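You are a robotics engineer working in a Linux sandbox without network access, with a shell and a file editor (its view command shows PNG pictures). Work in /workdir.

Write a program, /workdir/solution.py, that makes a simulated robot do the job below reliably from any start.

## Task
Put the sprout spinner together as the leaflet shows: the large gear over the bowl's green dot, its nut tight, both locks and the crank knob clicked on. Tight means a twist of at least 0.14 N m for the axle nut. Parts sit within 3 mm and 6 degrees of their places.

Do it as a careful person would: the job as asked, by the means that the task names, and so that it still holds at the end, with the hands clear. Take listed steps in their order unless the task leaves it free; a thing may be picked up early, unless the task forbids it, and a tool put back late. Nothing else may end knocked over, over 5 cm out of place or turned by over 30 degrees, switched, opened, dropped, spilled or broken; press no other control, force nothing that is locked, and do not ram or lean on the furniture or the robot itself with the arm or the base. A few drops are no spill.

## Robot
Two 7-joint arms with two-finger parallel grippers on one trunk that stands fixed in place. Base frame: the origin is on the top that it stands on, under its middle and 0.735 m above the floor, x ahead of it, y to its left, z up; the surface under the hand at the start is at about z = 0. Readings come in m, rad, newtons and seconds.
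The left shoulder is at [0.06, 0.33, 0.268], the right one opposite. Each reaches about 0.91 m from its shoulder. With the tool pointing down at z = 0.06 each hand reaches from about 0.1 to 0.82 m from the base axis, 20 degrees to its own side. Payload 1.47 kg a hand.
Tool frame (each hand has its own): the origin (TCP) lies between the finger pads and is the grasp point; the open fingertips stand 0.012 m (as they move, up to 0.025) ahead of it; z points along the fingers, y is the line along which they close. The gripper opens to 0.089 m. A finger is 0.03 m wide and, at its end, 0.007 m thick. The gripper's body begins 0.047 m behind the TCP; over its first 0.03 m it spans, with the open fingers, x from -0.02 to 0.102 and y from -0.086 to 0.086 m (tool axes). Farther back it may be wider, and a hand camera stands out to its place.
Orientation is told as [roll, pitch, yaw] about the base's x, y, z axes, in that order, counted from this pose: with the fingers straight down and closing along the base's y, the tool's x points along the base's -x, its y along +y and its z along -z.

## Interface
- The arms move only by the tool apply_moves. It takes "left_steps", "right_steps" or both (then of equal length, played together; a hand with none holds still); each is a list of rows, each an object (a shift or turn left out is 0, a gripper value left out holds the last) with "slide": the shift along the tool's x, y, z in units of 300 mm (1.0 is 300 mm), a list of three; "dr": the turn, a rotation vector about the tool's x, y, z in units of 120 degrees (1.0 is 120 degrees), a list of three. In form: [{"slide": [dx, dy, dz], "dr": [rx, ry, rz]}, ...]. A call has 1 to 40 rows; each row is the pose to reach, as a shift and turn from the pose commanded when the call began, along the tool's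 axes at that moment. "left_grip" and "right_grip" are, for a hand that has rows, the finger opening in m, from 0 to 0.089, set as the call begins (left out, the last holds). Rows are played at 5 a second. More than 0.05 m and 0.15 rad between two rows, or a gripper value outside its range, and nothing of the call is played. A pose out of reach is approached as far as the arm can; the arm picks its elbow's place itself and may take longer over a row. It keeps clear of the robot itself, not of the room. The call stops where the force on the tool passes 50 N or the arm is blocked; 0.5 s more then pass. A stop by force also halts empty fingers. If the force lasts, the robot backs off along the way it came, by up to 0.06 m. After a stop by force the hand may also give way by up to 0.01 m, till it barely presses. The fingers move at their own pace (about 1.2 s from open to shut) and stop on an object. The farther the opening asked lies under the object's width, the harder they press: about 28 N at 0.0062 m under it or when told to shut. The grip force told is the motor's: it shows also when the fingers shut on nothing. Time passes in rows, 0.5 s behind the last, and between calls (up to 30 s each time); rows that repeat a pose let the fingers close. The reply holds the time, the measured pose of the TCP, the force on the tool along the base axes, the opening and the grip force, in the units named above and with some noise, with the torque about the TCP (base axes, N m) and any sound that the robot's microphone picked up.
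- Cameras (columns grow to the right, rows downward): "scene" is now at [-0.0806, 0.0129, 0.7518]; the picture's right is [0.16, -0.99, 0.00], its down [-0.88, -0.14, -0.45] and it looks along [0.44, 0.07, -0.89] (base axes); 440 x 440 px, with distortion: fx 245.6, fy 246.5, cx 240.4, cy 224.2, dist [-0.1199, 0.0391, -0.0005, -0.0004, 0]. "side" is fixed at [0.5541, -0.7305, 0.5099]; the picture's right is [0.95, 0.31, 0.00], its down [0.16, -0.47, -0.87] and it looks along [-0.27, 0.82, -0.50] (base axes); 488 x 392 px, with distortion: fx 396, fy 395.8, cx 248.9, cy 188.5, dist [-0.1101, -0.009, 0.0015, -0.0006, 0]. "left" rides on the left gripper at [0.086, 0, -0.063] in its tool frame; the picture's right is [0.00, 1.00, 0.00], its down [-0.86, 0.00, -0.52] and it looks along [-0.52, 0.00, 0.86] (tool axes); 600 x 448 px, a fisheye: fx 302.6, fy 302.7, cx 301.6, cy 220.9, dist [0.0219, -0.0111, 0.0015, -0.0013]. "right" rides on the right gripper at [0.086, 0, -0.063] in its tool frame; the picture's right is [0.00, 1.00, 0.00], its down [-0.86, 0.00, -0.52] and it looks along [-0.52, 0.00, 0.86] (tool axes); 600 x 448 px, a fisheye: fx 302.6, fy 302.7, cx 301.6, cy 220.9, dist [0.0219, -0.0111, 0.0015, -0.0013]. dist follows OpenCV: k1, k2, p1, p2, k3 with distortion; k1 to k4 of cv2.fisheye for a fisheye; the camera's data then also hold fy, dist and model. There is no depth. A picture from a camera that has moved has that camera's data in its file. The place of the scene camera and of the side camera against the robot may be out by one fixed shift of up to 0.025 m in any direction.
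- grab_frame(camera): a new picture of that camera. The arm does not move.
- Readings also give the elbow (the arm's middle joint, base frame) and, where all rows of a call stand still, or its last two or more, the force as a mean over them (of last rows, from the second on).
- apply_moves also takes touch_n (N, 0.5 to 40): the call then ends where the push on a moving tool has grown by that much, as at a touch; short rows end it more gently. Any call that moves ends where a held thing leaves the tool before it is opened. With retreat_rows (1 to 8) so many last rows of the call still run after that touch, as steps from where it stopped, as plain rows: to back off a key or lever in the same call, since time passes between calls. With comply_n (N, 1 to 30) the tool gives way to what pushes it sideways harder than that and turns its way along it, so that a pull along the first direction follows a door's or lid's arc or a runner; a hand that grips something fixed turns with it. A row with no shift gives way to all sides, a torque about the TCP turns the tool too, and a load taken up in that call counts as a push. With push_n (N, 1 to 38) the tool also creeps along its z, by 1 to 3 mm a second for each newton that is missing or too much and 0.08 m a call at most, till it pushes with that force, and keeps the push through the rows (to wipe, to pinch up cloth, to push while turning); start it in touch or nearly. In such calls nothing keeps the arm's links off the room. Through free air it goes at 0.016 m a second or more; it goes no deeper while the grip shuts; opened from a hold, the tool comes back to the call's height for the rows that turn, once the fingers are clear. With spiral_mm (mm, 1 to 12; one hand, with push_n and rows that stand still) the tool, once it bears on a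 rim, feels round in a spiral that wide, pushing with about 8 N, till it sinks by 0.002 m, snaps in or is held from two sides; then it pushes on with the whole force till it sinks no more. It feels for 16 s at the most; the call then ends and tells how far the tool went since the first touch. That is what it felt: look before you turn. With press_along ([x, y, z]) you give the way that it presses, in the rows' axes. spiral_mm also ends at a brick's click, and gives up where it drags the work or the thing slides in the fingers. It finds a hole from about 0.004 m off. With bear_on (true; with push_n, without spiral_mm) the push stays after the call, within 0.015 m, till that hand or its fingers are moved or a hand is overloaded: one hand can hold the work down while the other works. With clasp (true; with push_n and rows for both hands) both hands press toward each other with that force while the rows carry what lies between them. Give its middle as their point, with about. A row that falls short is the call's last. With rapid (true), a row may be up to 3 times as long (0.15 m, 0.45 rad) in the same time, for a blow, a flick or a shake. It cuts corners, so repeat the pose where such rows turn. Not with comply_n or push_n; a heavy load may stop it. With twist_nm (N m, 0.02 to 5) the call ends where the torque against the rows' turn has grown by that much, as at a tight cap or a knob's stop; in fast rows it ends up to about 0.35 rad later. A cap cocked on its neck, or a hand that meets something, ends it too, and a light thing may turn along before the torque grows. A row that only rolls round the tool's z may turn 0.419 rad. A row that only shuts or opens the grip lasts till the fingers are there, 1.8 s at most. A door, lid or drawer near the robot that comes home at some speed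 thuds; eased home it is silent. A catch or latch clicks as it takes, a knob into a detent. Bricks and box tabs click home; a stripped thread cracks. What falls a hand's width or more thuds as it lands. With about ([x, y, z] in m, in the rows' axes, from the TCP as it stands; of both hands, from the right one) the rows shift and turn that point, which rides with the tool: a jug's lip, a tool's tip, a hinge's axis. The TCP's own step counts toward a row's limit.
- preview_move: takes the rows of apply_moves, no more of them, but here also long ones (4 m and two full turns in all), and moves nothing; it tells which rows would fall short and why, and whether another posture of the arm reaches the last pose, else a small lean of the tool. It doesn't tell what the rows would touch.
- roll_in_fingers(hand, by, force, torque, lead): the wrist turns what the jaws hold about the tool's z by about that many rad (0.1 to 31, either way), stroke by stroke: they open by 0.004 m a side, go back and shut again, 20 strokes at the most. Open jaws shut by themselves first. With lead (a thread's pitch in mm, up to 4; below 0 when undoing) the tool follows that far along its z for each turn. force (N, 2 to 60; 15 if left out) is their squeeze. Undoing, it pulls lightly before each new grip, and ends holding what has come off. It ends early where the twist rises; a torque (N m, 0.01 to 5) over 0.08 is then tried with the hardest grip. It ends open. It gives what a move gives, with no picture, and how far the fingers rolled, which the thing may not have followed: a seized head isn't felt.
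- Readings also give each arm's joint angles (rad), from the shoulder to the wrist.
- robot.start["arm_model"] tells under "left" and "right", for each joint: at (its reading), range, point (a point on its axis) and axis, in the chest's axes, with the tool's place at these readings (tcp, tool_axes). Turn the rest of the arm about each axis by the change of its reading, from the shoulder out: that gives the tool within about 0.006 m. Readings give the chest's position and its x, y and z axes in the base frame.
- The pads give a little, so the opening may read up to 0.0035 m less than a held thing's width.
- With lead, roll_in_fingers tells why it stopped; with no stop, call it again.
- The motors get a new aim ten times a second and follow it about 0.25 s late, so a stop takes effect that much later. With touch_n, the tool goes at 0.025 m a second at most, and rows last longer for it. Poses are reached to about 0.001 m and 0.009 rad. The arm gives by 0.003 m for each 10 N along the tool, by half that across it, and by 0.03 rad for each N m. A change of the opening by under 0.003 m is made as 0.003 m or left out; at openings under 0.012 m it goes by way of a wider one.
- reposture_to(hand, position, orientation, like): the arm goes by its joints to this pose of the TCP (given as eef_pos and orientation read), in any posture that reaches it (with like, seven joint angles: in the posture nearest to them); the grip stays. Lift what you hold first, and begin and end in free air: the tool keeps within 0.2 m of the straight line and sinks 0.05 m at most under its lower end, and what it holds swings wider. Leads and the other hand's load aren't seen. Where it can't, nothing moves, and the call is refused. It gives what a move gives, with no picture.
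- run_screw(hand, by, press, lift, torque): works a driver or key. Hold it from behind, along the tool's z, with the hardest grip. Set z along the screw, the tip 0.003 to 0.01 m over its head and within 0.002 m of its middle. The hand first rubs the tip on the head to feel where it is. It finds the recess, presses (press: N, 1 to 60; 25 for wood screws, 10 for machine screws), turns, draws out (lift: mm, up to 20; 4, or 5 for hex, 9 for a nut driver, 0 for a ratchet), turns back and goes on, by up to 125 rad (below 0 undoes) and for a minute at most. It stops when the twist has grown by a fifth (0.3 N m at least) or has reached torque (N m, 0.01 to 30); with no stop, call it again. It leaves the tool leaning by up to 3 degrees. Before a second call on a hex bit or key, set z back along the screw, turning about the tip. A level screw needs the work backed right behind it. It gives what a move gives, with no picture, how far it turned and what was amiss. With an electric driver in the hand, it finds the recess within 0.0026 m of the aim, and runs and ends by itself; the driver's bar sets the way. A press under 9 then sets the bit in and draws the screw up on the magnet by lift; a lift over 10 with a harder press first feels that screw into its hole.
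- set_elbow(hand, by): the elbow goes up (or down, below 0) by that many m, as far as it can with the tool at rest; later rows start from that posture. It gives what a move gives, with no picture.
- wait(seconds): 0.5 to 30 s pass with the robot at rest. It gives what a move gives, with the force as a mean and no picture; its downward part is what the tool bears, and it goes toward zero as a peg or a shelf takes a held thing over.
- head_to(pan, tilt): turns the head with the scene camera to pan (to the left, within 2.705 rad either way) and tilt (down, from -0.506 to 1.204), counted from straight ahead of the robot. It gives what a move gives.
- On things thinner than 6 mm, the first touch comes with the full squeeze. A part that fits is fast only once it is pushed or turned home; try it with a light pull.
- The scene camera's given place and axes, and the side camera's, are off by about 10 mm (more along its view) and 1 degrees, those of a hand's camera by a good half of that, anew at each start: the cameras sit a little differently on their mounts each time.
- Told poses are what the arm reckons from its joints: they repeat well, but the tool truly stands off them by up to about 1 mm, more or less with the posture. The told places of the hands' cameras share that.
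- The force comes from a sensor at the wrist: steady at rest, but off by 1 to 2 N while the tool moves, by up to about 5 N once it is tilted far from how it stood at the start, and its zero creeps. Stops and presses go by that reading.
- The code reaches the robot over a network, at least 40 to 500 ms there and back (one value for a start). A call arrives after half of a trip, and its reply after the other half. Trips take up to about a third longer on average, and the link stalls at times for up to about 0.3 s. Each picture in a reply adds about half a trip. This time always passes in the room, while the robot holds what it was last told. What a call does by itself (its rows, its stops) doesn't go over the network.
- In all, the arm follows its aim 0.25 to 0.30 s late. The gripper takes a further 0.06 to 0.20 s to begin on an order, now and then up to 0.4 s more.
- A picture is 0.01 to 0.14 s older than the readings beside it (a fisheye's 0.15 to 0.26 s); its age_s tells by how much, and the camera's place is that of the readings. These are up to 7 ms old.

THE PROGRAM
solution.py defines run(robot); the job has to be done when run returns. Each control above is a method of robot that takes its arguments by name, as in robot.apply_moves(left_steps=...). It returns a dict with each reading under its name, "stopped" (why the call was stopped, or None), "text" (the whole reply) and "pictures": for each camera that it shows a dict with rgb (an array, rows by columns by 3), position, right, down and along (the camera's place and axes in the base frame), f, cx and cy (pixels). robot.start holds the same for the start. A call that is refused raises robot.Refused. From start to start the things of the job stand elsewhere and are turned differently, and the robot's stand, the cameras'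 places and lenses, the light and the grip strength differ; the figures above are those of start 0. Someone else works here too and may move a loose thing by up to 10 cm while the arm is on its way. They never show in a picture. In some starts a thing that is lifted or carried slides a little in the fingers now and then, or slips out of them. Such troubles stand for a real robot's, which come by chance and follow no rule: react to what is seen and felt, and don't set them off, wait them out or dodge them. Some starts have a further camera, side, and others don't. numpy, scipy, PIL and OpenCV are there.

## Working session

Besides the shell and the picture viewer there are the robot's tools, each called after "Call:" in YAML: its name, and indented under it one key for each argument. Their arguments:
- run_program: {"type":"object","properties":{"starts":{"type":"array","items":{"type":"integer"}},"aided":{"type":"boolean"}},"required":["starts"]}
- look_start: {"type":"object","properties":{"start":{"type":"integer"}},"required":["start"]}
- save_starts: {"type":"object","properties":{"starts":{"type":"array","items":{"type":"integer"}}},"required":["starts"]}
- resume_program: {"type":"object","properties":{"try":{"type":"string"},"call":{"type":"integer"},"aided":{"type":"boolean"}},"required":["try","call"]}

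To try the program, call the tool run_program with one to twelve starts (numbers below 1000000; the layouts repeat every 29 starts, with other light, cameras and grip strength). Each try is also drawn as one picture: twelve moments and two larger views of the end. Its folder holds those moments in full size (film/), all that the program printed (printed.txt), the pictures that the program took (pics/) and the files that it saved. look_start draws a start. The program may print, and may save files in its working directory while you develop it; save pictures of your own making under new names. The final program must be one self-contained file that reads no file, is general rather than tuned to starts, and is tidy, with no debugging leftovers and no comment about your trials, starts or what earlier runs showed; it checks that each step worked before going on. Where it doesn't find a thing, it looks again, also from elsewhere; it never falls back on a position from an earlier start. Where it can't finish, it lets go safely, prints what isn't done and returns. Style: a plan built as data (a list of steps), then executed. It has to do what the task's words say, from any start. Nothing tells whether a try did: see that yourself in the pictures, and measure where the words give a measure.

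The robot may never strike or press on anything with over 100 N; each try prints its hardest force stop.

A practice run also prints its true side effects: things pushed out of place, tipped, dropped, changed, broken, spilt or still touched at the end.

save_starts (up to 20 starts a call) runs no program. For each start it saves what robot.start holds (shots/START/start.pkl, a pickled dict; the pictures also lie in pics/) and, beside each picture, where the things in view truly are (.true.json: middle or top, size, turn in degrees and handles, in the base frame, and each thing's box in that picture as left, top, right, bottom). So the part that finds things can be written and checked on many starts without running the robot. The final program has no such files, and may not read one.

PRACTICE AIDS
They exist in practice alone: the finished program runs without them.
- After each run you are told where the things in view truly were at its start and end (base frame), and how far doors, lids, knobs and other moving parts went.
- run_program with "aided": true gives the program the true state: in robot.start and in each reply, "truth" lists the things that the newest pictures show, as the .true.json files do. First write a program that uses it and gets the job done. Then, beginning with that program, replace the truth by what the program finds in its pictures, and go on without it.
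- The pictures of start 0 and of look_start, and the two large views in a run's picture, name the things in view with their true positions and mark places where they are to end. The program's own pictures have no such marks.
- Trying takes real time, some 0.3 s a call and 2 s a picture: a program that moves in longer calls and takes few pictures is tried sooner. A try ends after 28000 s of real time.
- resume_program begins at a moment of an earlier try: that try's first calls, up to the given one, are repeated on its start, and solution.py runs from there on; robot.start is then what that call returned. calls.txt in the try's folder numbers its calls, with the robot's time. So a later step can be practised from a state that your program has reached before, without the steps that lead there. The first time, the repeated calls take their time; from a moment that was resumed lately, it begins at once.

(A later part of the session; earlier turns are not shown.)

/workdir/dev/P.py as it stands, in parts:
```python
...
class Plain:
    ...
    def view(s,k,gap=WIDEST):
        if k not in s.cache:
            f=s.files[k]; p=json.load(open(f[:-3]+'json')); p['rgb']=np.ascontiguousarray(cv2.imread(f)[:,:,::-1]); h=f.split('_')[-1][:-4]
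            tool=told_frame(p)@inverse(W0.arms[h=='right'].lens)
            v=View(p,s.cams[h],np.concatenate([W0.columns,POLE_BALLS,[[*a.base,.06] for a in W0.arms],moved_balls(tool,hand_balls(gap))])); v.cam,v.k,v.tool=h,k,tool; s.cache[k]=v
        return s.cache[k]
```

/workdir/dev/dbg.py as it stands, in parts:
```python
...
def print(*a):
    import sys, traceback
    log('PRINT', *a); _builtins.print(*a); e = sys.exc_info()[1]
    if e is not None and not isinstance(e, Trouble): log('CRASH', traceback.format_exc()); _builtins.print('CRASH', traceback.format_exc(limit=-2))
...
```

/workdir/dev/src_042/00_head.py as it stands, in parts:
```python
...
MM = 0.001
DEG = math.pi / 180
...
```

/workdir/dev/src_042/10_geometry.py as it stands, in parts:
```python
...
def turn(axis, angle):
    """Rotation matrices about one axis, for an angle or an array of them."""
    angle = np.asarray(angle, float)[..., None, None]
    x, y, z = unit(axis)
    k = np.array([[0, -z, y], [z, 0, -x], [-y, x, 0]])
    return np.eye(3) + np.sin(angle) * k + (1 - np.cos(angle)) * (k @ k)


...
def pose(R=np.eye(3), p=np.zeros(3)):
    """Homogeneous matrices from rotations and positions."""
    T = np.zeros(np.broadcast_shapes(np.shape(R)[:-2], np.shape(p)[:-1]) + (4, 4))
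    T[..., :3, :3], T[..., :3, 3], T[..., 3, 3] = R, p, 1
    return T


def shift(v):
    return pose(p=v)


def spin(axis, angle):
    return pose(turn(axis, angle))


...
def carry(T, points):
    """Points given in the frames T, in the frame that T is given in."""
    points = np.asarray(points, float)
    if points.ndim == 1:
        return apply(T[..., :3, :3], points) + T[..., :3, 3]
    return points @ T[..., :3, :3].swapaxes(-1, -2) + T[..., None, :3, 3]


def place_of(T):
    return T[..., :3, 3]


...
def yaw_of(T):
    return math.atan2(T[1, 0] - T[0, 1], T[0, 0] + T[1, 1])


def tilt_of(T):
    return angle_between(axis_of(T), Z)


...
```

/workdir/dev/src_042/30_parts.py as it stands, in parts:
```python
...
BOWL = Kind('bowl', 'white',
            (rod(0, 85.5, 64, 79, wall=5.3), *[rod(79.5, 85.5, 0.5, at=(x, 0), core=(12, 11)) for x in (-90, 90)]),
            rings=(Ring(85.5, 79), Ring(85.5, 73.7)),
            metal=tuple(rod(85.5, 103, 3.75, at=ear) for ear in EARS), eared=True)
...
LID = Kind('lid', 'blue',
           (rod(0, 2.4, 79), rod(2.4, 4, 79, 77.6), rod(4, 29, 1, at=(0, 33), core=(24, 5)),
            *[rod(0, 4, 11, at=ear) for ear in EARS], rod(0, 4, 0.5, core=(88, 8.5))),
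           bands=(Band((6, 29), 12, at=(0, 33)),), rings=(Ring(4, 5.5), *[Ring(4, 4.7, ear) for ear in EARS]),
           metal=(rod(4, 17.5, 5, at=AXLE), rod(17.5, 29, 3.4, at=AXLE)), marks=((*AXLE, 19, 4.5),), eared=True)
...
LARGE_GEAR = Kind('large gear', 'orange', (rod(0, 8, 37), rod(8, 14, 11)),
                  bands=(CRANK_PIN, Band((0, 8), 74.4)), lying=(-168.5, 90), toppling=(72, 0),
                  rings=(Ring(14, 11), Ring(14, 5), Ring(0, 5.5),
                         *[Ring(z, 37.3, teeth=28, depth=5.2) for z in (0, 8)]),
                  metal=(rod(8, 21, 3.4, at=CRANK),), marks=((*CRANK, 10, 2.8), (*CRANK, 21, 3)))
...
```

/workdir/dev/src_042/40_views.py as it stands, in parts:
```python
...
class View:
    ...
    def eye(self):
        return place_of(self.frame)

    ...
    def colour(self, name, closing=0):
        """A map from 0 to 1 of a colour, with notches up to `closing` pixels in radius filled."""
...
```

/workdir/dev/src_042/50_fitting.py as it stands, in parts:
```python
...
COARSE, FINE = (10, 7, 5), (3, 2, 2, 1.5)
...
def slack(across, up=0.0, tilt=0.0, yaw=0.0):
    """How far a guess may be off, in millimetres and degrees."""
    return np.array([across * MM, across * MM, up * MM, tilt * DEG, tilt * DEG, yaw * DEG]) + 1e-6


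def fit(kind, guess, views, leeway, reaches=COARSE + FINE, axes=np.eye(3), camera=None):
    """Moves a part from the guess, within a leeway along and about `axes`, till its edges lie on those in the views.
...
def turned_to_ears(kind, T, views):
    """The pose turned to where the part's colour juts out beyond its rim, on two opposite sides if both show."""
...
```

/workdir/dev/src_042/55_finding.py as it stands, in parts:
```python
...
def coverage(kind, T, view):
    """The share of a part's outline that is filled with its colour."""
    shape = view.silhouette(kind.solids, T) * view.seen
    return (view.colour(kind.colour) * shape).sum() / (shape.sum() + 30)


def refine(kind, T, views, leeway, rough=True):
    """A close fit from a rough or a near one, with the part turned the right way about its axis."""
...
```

View /workdir/view/m217.png

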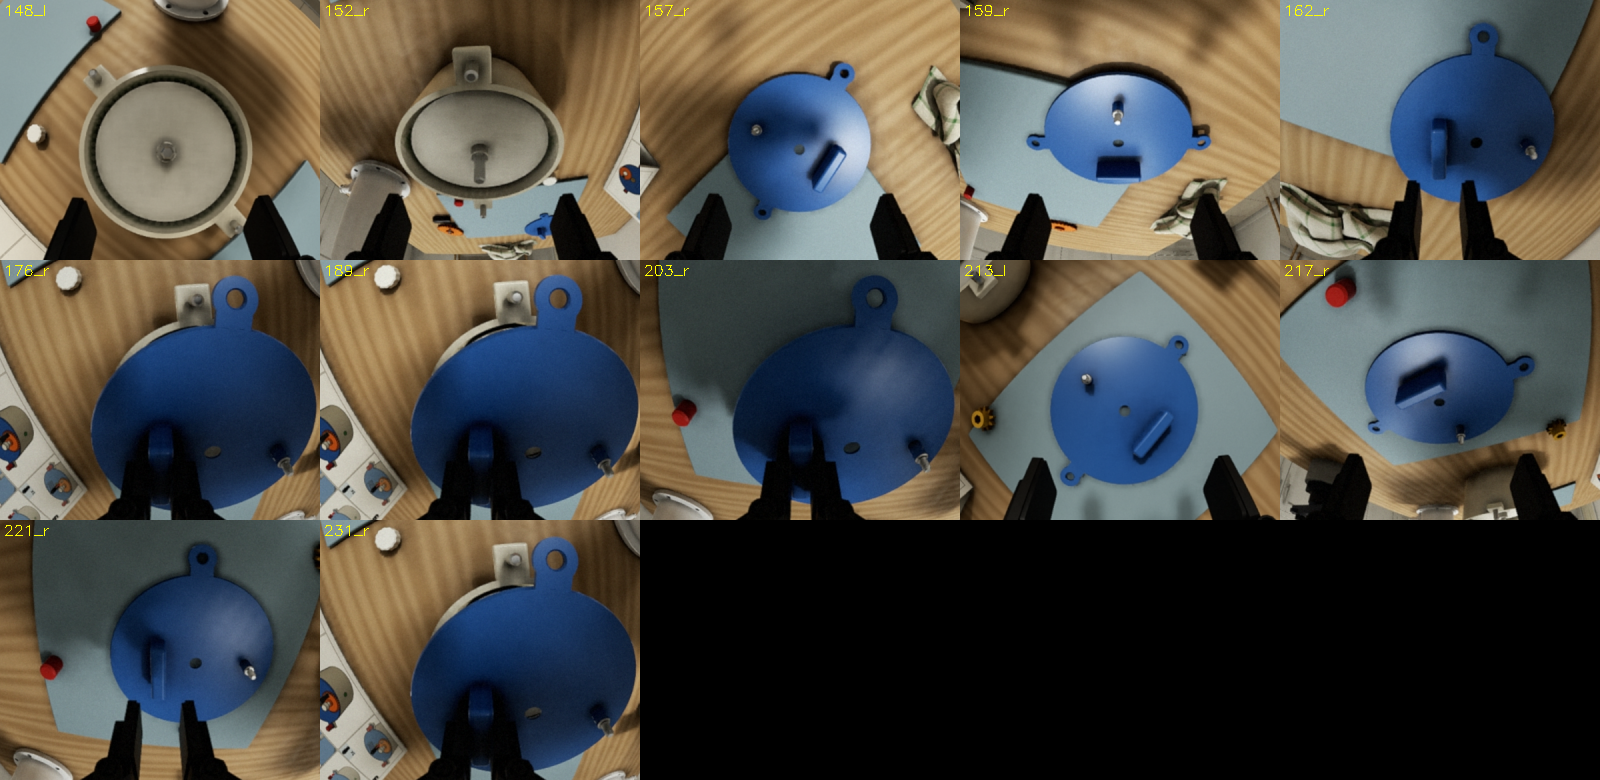

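View /workdir/view/m.png

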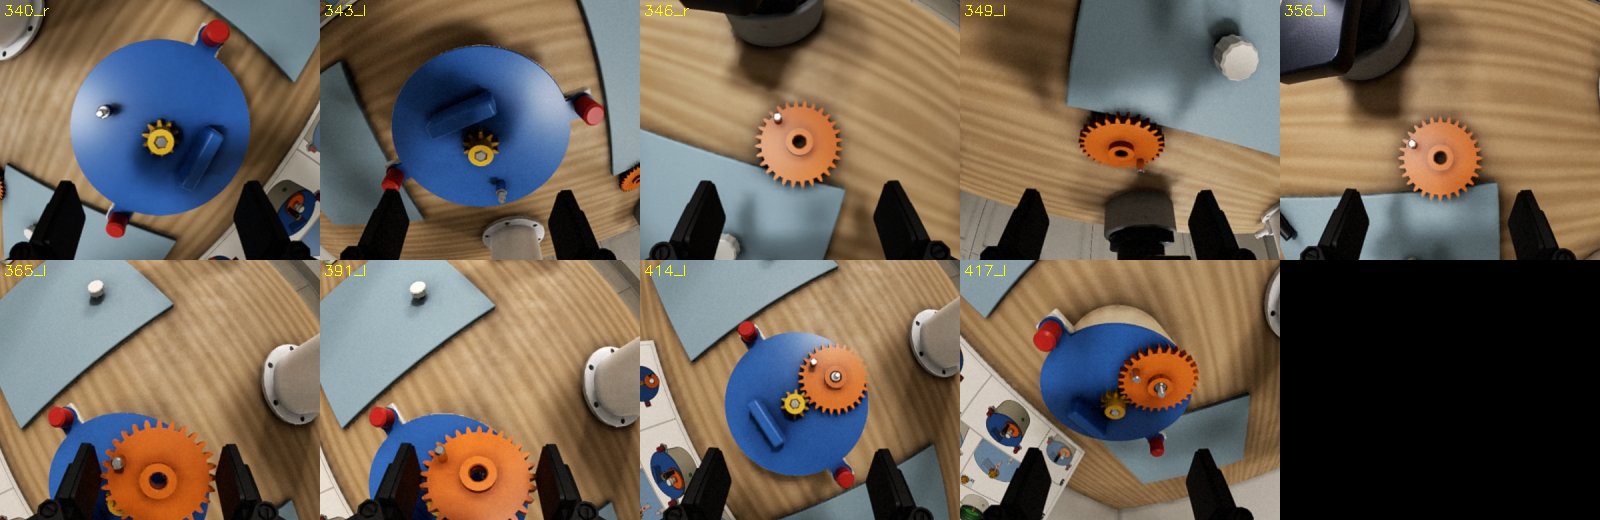

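```bash
cd /workdir/dev; export OMP_NUM_THREADS=1 OPENBLAS_NUM_THREADS=1; cat > t184.py <<'E'
from P import *
B=pose(turn(Z,-97*DEG),np.array([0.283,-0.2,0]))
p=Plain('042_217',B); ks=sorted(p.files); print([(k,p.view(k).cam[0],p.view(k).eye.round(2).tolist()) for k in ks[5:24]])
def show(n,f): print(n,'q %.2f seen %.2f'%(f.quality,f.share_seen),place_of(f.pose).round(4),'yaw %.1f'%(yaw_of(f.pose)/DEG))
for g in [[k] for k in ks[15:19]]+[ks[15:17],[148],[152],[148,152]]:
    vs=[p.view(k) for k in g]
    print(g,'ears %.1f'%(yaw_of(turned_to_ears(BOWL,B,vs))/DEG),end=' '); show('refine',refine(BOWL,B,vs,slack(3,0,0,10)))
    print('    ',[ (d,round(fit(BOWL,B@spin(Z,d*DEG),vs,slack(1,0,0,.01),FINE).quality,3)) for d in range(-12,13,3)])
cv2.imwrite('/workdir/view/a.png',np.vstack([np.hstack([cv2.imread(p.files[k]),cv2.cvtColor(np.uint8(255*p.view(k).colour('white')),cv2.COLOR_GRAY2BGR)]) for k in ks[15:17]]))
E
cat > t185.py <<'E'
from P import *
p=Plain('042_222',pose(turn(Z,-82*DEG),np.array([0.335,0.299,0])))
def show(n,f): print(n,'q %.2f seen %.2f'%(f.quality,f.share_seen),place_of(f.pose).round(4),'yaw %.1f tilt %.1f'%(yaw_of(f.pose)/DEG,tilt_of(f.pose)/DEG))
L=pose(turn(Z,-86*DEG),np.array([0.333,0.3,0.0856]))
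for g in ([340,343],[414,417],[431,437]):
    vs=[p.view(k) for k in g]; f=refine(LID,L,vs,slack(3,.1,.1,10)); show(g,f); print('   axle',carry(f.pose,[0,-.048,0]).round(4))
for g in ([422,427],[414,417]):
  vs=[p.view(k) for k in g]; G=pose(turn(Z,-75*DEG),np.array([0.285,0.297,0.090]))
  show(g,refine(LARGE_GEAR,G,vs,slack(1,.7,.5,5),rough=False)); print([round(coverage(LARGE_GEAR,G,v),2) for v in vs])
  for h in (6,10,14,19): show(h,refine(LARGE_GEAR,shift(h*MM*Z)@G,vs,slack(1.5,2,2,5),rough=False))
cv2.imwrite('/workdir/view/b.png',np.vstack([np.hstack([cv2.imread(p.files[k]),cv2.cvtColor(np.uint8(255*p.view(k).colour('orange')),cv2.COLOR_GRAY2BGR)]) for k in (422,427)]))
E
(python t184.py > /tmp/a.txt 2>&1 & python t185.py > /tmp/b.txt 2>&1; wait); cat /tmp/a.txt /tmp/b.txt; cat src/40_views.py | sed -n 1,147p; sed -n 1,158p src/50_fitting.py
```

```text
left 5 0.4589456285729775 [-5.764 -3.409  5.831  4.519  2.534 11.23 ]
right 5 0.6241793449813275 [ 0.343 -2.565 -4.215  4.849  1.714  2.859]
[(19, 'l', [0.33, -0.13, 0.27]), (22, 'l', [0.37, -0.22, 0.27]), (26, 'l', [0.28, -0.29, 0.27]), (29, 'l', [0.2, -0.2, 0.27]), (33, 'l', [0.28, -0.21, 0.25]), (38, 'r', [0.23, -0.15, 0.28]), (41, 'r', [0.33, -0.09, 0.28]), (43, 'r', [0.41, -0.18, 0.28]), (46, 'r', [0.32, -0.27, 0.28]), (48, 'r', [0.28, -0.2, 0.26]), (51, 'r', [0.28, -0.21, 0.24]), (55, 'r', [0.42, -0.25, 0.18]), (57, 'r', [0.09, -0.13, 0.17]), (60, 'r', [0.46, -0.31, 0.17]), (62, 'l', [0.24, 0.03, 0.22]), (68, 'r', [0.39, 0.04, 0.17]), (76, 'l', [0.24, 0.11, 0.18]), (91, 'l', [0.32, -0.26, 0.22]), (104, 'l', [0.31, -0.24, 0.22])]
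[51] ears -97.0 refine q 0.62 seen 0.89 [ 0.283 -0.201  0.   ] yaw -97.1
     [(-12, np.float64(0.596)), (-9, np.float64(0.61)), (-6, np.float64(0.603)), (-3, np.float64(0.621)), (0, np.float64(0.619)), (3, np.float64(0.614)), (6, np.float64(0.605)), (9, np.float64(0.605)), (12, np.float64(0.597))]
[55] ears 75.0 refine q 0.41 seen 0.75 [ 0.283 -0.2    0.   ] yaw 74.2
     [(-12, np.float64(0.399)), (-9, np.float64(0.406)), (-6, np.float64(0.41)), (-3, np.float64(0.413)), (0, np.float64(0.411)), (3, np.float64(0.404)), (6, np.float64(0.393)), (9, np.float64(0.391)), (12, np.float64(0.383))]
[57] ears -69.0 refine q 0.32 seen 0.91 [ 0.284 -0.201 -0.   ] yaw -66.0
     [(-12, np.float64(0.343)), (-9, np.float64(0.343)), (-6, np.float64(0.35)), (-3, np.float64(0.338)), (0, np.float64(0.353)), (3, np.float64(0.331)), (6, np.float64(0.351)), (9, np.float64(0.333)), (12, np.float64(0.34))]
[60] ears 79.0 refine q 0.40 seen 0.70 [ 0.283 -0.199  0.   ] yaw 82.3
     [(-12, np.float64(0.367)), (-9, np.float64(0.385)), (-6, np.float64(0.382)), (-3, np.float64(0.4)), (0, np.float64(0.402)), (3, np.float64(0.386)), (6, np.float64(0.382)), (9, np.float64(0.377)), (12, np.float64(0.374))]
[51, 55] ears 77.0 refine q 0.55 seen 0.83 [ 0.283 -0.201  0.   ] yaw 82.4
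     [(-12, np.float64(0.523)), (-9, np.float64(0.532)), (-6, np.float64(0.533)), (-3, np.float64(0.541)), (0, np.float64(0.544)), (3, np.float64(0.532)), (6, np.float64(0.525)), (9, np.float64(0.525)), (12, np.float64(0.518))]
[148] ears -13.0 refine q 0.24 seen 0.97 [ 0.282 -0.201  0.   ] yaw -6.2
     [(-12, np.float64(0.469)), (-9, np.float64(0.474)), (-6, np.float64(0.471)), (-3, np.float64(0.479)), (0, np.float64(0.48)), (3, np.float64(0.48)), (6, np.float64(0.476)), (9, np.float64(0.482)), (12, np.float64(0.476))]
[152] ears -97.0 refine q 0.52 seen 0.91 [ 0.283 -0.202  0.   ] yaw -97.3
     [(-12, np.float64(0.479)), (-9, np.float64(0.48)), (-6, np.float64(0.493)), (-3, np.float64(0.494)), (0, np.float64(0.51)), (3, np.float64(0.498)), (6, np.float64(0.485)), (9, np.float64(0.484)), (12, np.float64(0.474))]
[148, 152] ears -97.0 refine q 0.50 seen 0.95 [ 0.283 -0.201  0.   ] yaw -97.4
     [(-12, np.float64(0.473)), (-9, np.float64(0.479)), (-6, np.float64(0.483)), (-3, np.float64(0.488)), (0, np.float64(0.494)), (3, np.float64(0.488)), (6, np.float64(0.483)), (9, np.float64(0.485)), (12, np.float64(0.477))]
left 5 0.6828725106883213 [ 2.981 -1.632 -2.118 -5.454 -7.764  3.305]
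right 5 0.6539855221493115 [-0.619  5.822  2.939 -0.642 11.279  6.281]
[340, 343] q 0.49 seen 0.94 [0.332 0.301 0.086] yaw -1.3 tilt 0.1
   axle [0.331 0.253 0.086]
[414, 417] q 0.50 seen 1.00 [0.334 0.301 0.086] yaw -90.5 tilt 0.1
   axle [0.286 0.301 0.086]
[431, 437] q 0.47 seen 0.94 [0.331 0.301 0.086] yaw 6.5 tilt 0.3
   axle [0.337 0.253 0.085]
[422, 427] q 0.44 seen 1.00 [0.284 0.297 0.09 ] yaw -62.0 tilt 0.2
[np.float32(0.72), np.float32(0.72)]
6 q 0.44 seen 1.00 [0.284 0.298 0.092] yaw -62.1 tilt 1.0
10 q 0.27 seen 1.00 [0.283 0.296 0.098] yaw -62.2 tilt 1.5
14 q 0.21 seen 1.00 [0.283 0.297 0.103] yaw -61.9 tilt 0.2
19 q 0.17 seen 1.00 [0.28  0.293 0.109] yaw -68.0 tilt 0.8
[414, 417] q 0.63 seen 1.00 [0.286 0.298 0.09 ] yaw -49.4 tilt 0.3
[np.float32(0.46), np.float32(0.79)]
6 q 0.37 seen 1.00 [0.286 0.295 0.094] yaw -62.3 tilt 2.0
10 q 0.26 seen 1.00 [0.285 0.29  0.1  ] yaw -61.9 tilt 3.6
14 q 0.21 seen 1.00 [0.288 0.297 0.103] yaw -62.1 tilt 1.3
19 q 0.21 seen 1.00 [0.289 0.297 0.109] yaw -113.8 tilt 0.5
# ---------------------------------------------------------------- pictures

WOOD = np.array([0.21, -0.27])
CHROMA_BINS = np.arange(-1, 1.01, 0.02)

# How much a pixel has each colour, from its log red/green (a) and log blue/green (b) against a grey thing.
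COLOURS = {
    'wood': lambda a, b: ramp(a, 0.07, 0.12) * ramp(a, 0.55, 0.42) * ramp(b, -0.08, -0.14) * ramp(b, -0.72, -0.6),
    'board': lambda a, b: ramp(b - a, 0.14, 0.22) * ramp(b - a, 0.85, 0.65) * ramp(b, -0.02, 0.04),
    'blue': lambda a, b: ramp(b - a, 0.55, 0.95) * ramp(b, 0.15, 0.3),
    'green': lambda a, b: ramp(np.maximum(a, b), -0.1, -0.3),
    'yellow': lambda a, b: ramp(b + 1.6 * a, -0.08, -0.25) * ramp(a, -0.1, 0.05) * ramp(b, -0.15, -0.3),
    'orange': lambda a, b: ramp(a, 0.38, 0.6) * ramp(b, -0.25, -0.45) * ramp(a + 0.4 * b, 0, 0.15),
    'red': lambda a, b: ramp(a, 0.35, 0.7) * ramp(b + 0.25 * a, -0.2, 0.05),
    'white': lambda a, b: ramp(a, 0.16, 0.07) * ramp(b - a, 0.24, 0.1) * ramp(a, -0.18, -0.1),
    'black': lambda a, b: ramp(a - b, 0.5, 0.25) * ramp(a - b, -0.42, -0.26),
}


@dataclass(eq=False)
class Camera:
    """What has been learnt about a camera: how it sits on its mount, how far its hand stands off the told place, and
    its colour cast."""
    mount: np.ndarray = field(default_factory=pose)
    offset: np.ndarray = field(default_factory=lambda: np.zeros(3))
    table_colours: np.ndarray = field(default_factory=lambda: np.zeros((len(CHROMA_BINS) - 1,) * 2))

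    @property
    def cast(self):
        peak = np.unravel_index(ndimage.gaussian_filter(self.table_colours, 2).argmax(), self.table_colours.shape)
        return CHROMA_BINS[list(peak)] + 0.01 - WOOD


def sample(image, uv):
    uv = np.asarray(uv, np.float32)
    flat = uv.reshape(-1, uv.shape[-2], 2)
    values = cv2.remap(image, flat[..., 0], flat[..., 1], cv2.INTER_LINEAR)
    return values.reshape(uv.shape[:-1] + image.shape[2:])


def disk(radius):
    return cv2.getStructuringElement(cv2.MORPH_ELLIPSE, (2 * round(radius) + 1,) * 2)


def told_frame(picture):
    axes = Rotation.from_matrix(np.array([picture[k] for k in ('right', 'down', 'along')]).T)
    return pose(axes.as_matrix(), picture['position'])


class View:
    """One picture, with the robot's own limbs masked out."""

    def __init__(self, picture, camera, robot_balls):
        self.camera, self.lens = camera, {k: v for k, v in picture.items() if k != 'rgb'}
        self.told = told_frame(picture)
        self.fisheye = picture.get('model') == 'fisheye'
        self.rgb = picture['rgb']
        self.smooth = cv2.GaussianBlur(self.rgb.astype(np.float32), (0, 0), 0.75)
        self.chroma = np.log((self.smooth[..., ::2] + 4) / (self.smooth[..., 1:2] + 4))
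        self.robot_balls, self.maps = robot_balls, {}
        self.mask_robot()

    def mask_robot(self):
        balls, self.seen = self.robot_balls, np.ones(self.rgb.shape[:2], np.float32)
        rows, columns = np.indices(self.seen.shape)
        off_centre = np.hypot(columns - self.lens['cx'], rows - self.lens['cy']) / self.lens['f']
        if self.fisheye:
            self.seen[(off_centre > 1.07) | (rows > 0.86 * len(rows))] = 0
        local = carry(inverse(self.frame), balls[:, :3])
        ahead = local[:, 2] > np.maximum(1.5 * balls[:, 3], 0.4 * length(local))
        sizes = 1.2 * self.lens['f'] * balls[:, 3] / (length(local) if self.fisheye else local[:, 2]) + 2
        for (u, v), size in zip(self.project(balls[ahead, :3]), sizes[ahead]):
            cv2.circle(self.seen, (round(u), round(v)), round(size), 0, -1)
        self.seen = cv2.erode(self.seen, disk(2), borderValue=0)

    @property
    def frame(self):
        return shift(self.camera.offset) @ self.told @ self.camera.mount

    @property
    def eye(self):
        return place_of(self.frame)

    def project(self, points):
        local = (points - self.eye) @ self.frame[:3, :3]
        aside = np.maximum(length(local[..., :2]), 1e-9)
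        angle, k = np.arctan2(aside, local[..., 2]), self.lens['dist']
        if self.fisheye:
            radius = angle * np.polyval([k[3], k[2], k[1], k[0], 1], np.minimum(angle, 1.3) ** 2)
        else:
            slope = np.tan(np.minimum(angle, 1.5))
            radius = slope * np.polyval([k[4], k[1], k[0], 1], np.minimum(slope, 1.3) ** 2)
        focal, centre = [self.lens['f'], self.lens['fy']], [self.lens['cx'], self.lens['cy']]
        return local[..., :2] * (radius / aside)[..., None] * focal + centre

    def scale(self, point):
        """Pixels per metre at a point."""
        return self.lens['f'] / length(point - self.eye)

    def sees(self, points):
        return sample(self.seen, self.project(np.atleast_2d(points))) > 0.99

    def learn_cast(self, table_points):
        """Counts the warm colours on the table top; the commonest is the wood's."""
        chroma = sample(self.chroma, self.project(table_points))[self.sees(table_points)]
        warm = chroma[chroma[:, 0] - chroma[:, 1] > 0.3]
        self.camera.table_colours += np.histogram2d(*warm.T, [CHROMA_BINS] * 2)[0]

    def colour(self, name, closing=0):
        """A map from 0 to 1 of a colour, with notches up to `closing` pixels in radius filled."""
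        if (name, closing) not in self.maps:
            if closing:
                share = cv2.morphologyEx(self.colour(name), cv2.MORPH_CLOSE, disk(closing))
            elif name == 'dark':
                light = np.log(self.smooth.max(-1) + 4)
                darker = cv2.morphologyEx(light, cv2.MORPH_BLACKHAT, np.ones((71, 71)))
                share = ramp(darker, 0.5, 1.1) * ramp(light, 4.3, 3.8)
            elif name == 'bare':
                share = np.maximum(self.colour('wood'), self.colour('board'))
            else:
                paling = 1 - 0.5 * ramp(self.smooth[..., 1:2], 150, 230)
                share = COLOURS[name](*np.moveaxis(self.chroma - paling * self.camera.cast, -1, 0))
                share *= {'white': 1 - self.colour('dark'), 'black': self.colour('dark')}.get(name, 1)
            self.maps[name, closing] = share.astype(np.float32)
        return self.maps[name, closing]

    def silhouette(self, solids, T, grow=0):
        mask = np.zeros(self.seen.shape, np.uint8)
        for solid in solids:
            uv = np.clip(self.project(carry(T, solid.rims[0].reshape(-1, 3))), -2000, 2000)
            cv2.fillConvexPoly(mask, cv2.convexHull((uv * 16).astype(np.int32)), 1, shift=4)
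        return cv2.dilate(mask, disk(grow)) if grow else mask

    def up_to(self, point, beyond=0):
        """This view with the robot's limbs unmasked that lie behind a point, as seen from the camera, by `beyond`."""
        view, balls = copy.copy(self), self.robot_balls
        view.robot_balls = balls[length(balls[:, :3] - self.eye) - balls[:, 3] < length(point - self.eye) + beyond]
        view.mask_robot()
        return view

    def without(self, hiders, window=None):
        """This view less the pixels that show these things, and less all outside the mouth of a `window` bowl."""
        view = copy.copy(self)
        view.seen = self.seen * self.silhouette([BOWL_MOUTH], window.pose) if window else self.seen.copy()
        for thing in hiders:
            view.seen[self.silhouette(thing.kind.solids + thing.kind.metal, thing.pose, 2) > 0] = 0
        return view
# ---------------------------------------------------------------- fitting shapes to pictures

PROFILE_STEP = 0.5
VIEW_PLAY, BLUR_PIXELS = 0.5 * MM, 0.5
COARSE, FINE = (10, 7, 5), (3, 2, 2, 1.5)


def solid_outline(solid, eye):
    """Points on a solid's outline as seen from the eye, and the stretch of outline that each stands for."""
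    rims, outs = solid.rims
    facing = dot(outs + Z * (solid.r[0] - solid.r[1]) / (solid.z[1] - solid.z[0]), eye - rims[0])
    points, stretches = [], []
    for rim, end_shows in zip(rims, (eye[2] < rims[0, 0, 2], eye[2] > rims[1, 0, 2])):
        on_outline = (facing > 0) != end_shows
        points.append(rim[on_outline])
        stretches.append((np.roll(rim, -1, 0) - np.roll(rim, 1, 0))[on_outline] / 2)
    count = math.ceil(math.sqrt(solid.z[1] - solid.z[0]))
    for i in np.flatnonzero((facing > 0) != np.roll(facing > 0, 1)):
        low, high = rims[:, i] + (rims[:, i - 1] - rims[:, i]) * facing[i] / (facing[i] - facing[i - 1])
        points.append(low + (high - low) * (np.arange(count)[:, None] + 0.5) / count)
        stretches.append(np.tile((high - low) / count, (count, 1)))
    return np.concatenate(points), np.concatenate(stretches)


class Edges:
    """Where a part at a given pose should show edges in a view, and where the picture has them.

    A wide search takes only the outline. A narrow one adds the rings, with real teeth in place of a gear's outline.
    """

    def __init__(self, kind, T, view, reach):
        eye = carry(inverse(T), view.eye)
        rings = [ring for ring in kind.rings if reach <= 4 and (
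            not ring.teeth or reach <= 3 and unit(eye - ring.centre)[2] * (1 if ring.z else -1) > 0.45)]
        solids = kind.solids[any(ring.teeth for ring in rings):]
        pieces = [(*solid_outline(s, eye), s.rims[0].mean((0, 1)), True) for s in solids]
        pieces += [(*ring.outline, ring.centre, False) for ring in rings]
        points, stretches = (np.concatenate([piece[i] for piece in pieces]) for i in (0, 1))
        centres, outer = (np.repeat([piece[i] for piece in pieces], [len(piece[0]) for piece in pieces], 0)
                          for i in (2, 3))
        uv, ahead, inside = view.project(carry(T, np.stack([points, points + 0.01 * stretches, centres])))
        normal = unit((ahead - uv)[:, ::-1] * [1, -1])
        normal *= np.where(dot(normal, uv - inside) < 0, -1, 1)[:, None]
        shows = sample(view.silhouette(kind.solids, T), uv + 2 * normal) == 0
        shows[~outer] = kind.shows(points[~outer], eye)
        keep = shows & (sample(view.seen, uv) > 0.99)
        self.view, self.points = view, carry(T, points[keep])
        self.uv, self.normal, self.outer = uv[keep], normal[keep], outer[keep]
        self.pixels, self.expected = 100 * length(ahead - uv)[keep], 100 * length(ahead - uv)[shows].sum()
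        self.teeth = bool(kind.teeth)
        self.colour = view.colour(kind.colour, round(4 * MM * view.scale(place_of(T))) * self.teeth)

    def evidence(self, contrast, step):
        """How much like the part's edge it is, if the picture has this contrast and its colour ends this much."""
        sharp = contrast / (contrast + 0.12)
        outline = 0.8 * step if self.teeth else sharp * (0.35 + 0.9 * np.maximum(step, -0.3))
        return np.where(self.outer[:, None], outline, sharp)

    def slid(self, shifts, blur):
        """The evidence for all edges together, within `blur` pixels, after each of these shifts in the picture."""
        inner, outer = (self.uv[:, None] + side * blur * self.normal[:, None] + shifts for side in (-1, 1))
        a, b = sample(self.view.smooth, inner), sample(self.view.smooth, outer)
        contrast = length(a - b) / ((a + b).mean(-1) + 60)
        return self.pixels @ self.evidence(contrast, sample(self.colour, inner) - sample(self.colour, outer))

    def search(self, reach):
        along = np.arange(-reach - 3, reach + 3.01, PROFILE_STEP)
        uv = self.uv[:, None] + along[:, None] * self.normal[:, None]
        aside = self.normal[:, None, ::-1] * [1, -1]
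        rgb = sum(sample(self.view.smooth, uv + k * aside) for k in (-1.2, 0, 1.2)) / 3
        slope = length(rgb[:, 7:-5] - rgb[:, 5:-7]) / (rgb.mean((1, 2))[:, None] + 30)
        step = -ndimage.gaussian_filter1d(sample(self.colour, uv), 3, axis=1, order=1)[:, 6:-6] * 8
        signal = np.where(self.outer[:, None] & self.teeth, step, slope)
        evidence = self.evidence(slope, step) * (signal >= ndimage.maximum_filter1d(signal, 3, axis=1))
        along, rows = along[6:-6], np.arange(len(uv))
        best = np.clip(np.argmax(evidence * np.exp(-0.5 * (along / reach) ** 2), 1), 1, len(along) - 2)
        before, peak, after = (signal[rows, best + k] for k in (-1, 0, 1))
        between = np.clip(0.5 * (after - before) / np.maximum(2 * peak - before - after, 1e-6), -1, 1)
        self.offset = along[best] + PROFILE_STEP * between
        self.strength = np.maximum(evidence[rows, best], 0)
        self.match = self.strength * np.exp(-0.5 * (self.offset / 1.2) ** 2)

    def gradient(self):
        """Pixels that each edge point moves outward for each metre that it moves along the base axes."""
        moved = self.view.project(self.points + 1e-5 * np.eye(3)[:, None])
        return dot(moved - self.uv, self.normal).T / 1e-5


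@dataclass
class Fit:
    pose: np.ndarray
    quality: float = 0.0
    share_seen: float = 0.0


def slack(across, up=0.0, tilt=0.0, yaw=0.0):
    """How far a guess may be off, in millimetres and degrees."""
    return np.array([across * MM, across * MM, up * MM, tilt * DEG, tilt * DEG, yaw * DEG]) + 1e-6


def fit(kind, guess, views, leeway, reaches=COARSE + FINE, axes=np.eye(3), camera=None):
    """Moves a part from the guess, within a leeway along and about `axes`, till its edges lie on those in the views.

    `reaches` are the pixels searched in each round. A `camera`, if given, has its mount fitted too. Each of several
    views may see the part shifted a little, since the arms stand slightly off their told poses, and blur may make it
    look a little larger or smaller.
    """
    pivot, count = carry(guess, kind.middle), len(views)
    play = VIEW_PLAY * (0.4 if camera else 1) if count > 1 else 1e-6
    spreads = np.r_[leeway, [4 * MM] * 3, [0.01] * 3, [play] * 3 * count, BLUR_PIXELS]
    prior = block_diag(axes, axes, np.eye(len(spreads) - 6)) / spreads
    prior = prior @ prior.T
    state = np.r_[np.zeros(6), untwist(camera.mount) if camera else np.zeros(6), np.zeros(3 * count + 1)]
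    result = Fit(guess)
    for reach in reaches:
        edges = [Edges(kind, shift(own) @ result.pose, view, reach)
                 for view, own in zip(views, state[12:-1].reshape(-1, 3))]
        found = [e for e in edges if len(e.points)]
        if not found:
            return Fit(guess)
        jacobian = []
        for e in found:
            e.search(reach)
            g, lens = e.gradient(), e.view.frame[:3, :3]
            part = np.c_[g, np.cross(e.points - carry(result.pose, kind.middle), g)]
            mount = -np.c_[g @ lens, np.cross(e.points - e.view.eye, g) @ lens] * (e.view.camera is camera)
            jacobian.append(np.column_stack([part, mount, *(g * (other is e) for other in edges), e.outer]))
        jacobian = np.concatenate(jacobian)
        offset, strength, pixels, match = (np.concatenate([getattr(e, name) for e in found])
                                           for name in ('offset', 'strength', 'pixels', 'match'))
        change = np.zeros(len(state))
        for spread in (reach, reach / 2.5, reach / 5):
            weight = strength ** 2 * pixels / 3 / (1 + ((offset - jacobian @ change) / spread) ** 2)
            weighted = jacobian.T * weight
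            change = np.linalg.solve(weighted @ jacobian + prior, weighted @ offset - prior @ state)
        state[:-1] += change[:-1]
        if camera:
            camera.mount = twist(state[6:12])
        result = Fit(about(pivot, twist(state[:6])) @ guess, match @ pixels / pixels.sum(),
                     pixels.sum() / sum(e.expected for e in edges))
    return result


def scan(kind, guesses, views, step, reach=4):
    """Slides each guess over the table, by up to eight steps, and gives the pose whose edges suit the pictures best."""
    offsets = step * np.array([(x, y, 0) for x in range(-8, 9) for y in range(-8, 9) if math.hypot(x, y) <= 8])
    best = Fit(guesses[0])
    for T in guesses:
        middle, evidence, pixels = carry(T, kind.middle), np.zeros(len(offsets)), 1
        for view in views:
            edges = Edges(kind, T, view, reach)
            if len(edges.points):
                shifts = view.project(middle + offsets) - view.project(middle)
                evidence += edges.slid(shifts, max(0.8 * step * view.scale(middle), 1))
                pixels += edges.pixels.sum()
        if evidence.max() / pixels > best.quality:
            best = Fit(shift(offsets[evidence.argmax()]) @ T, evidence.max() / pixels)
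    return best.pose
```

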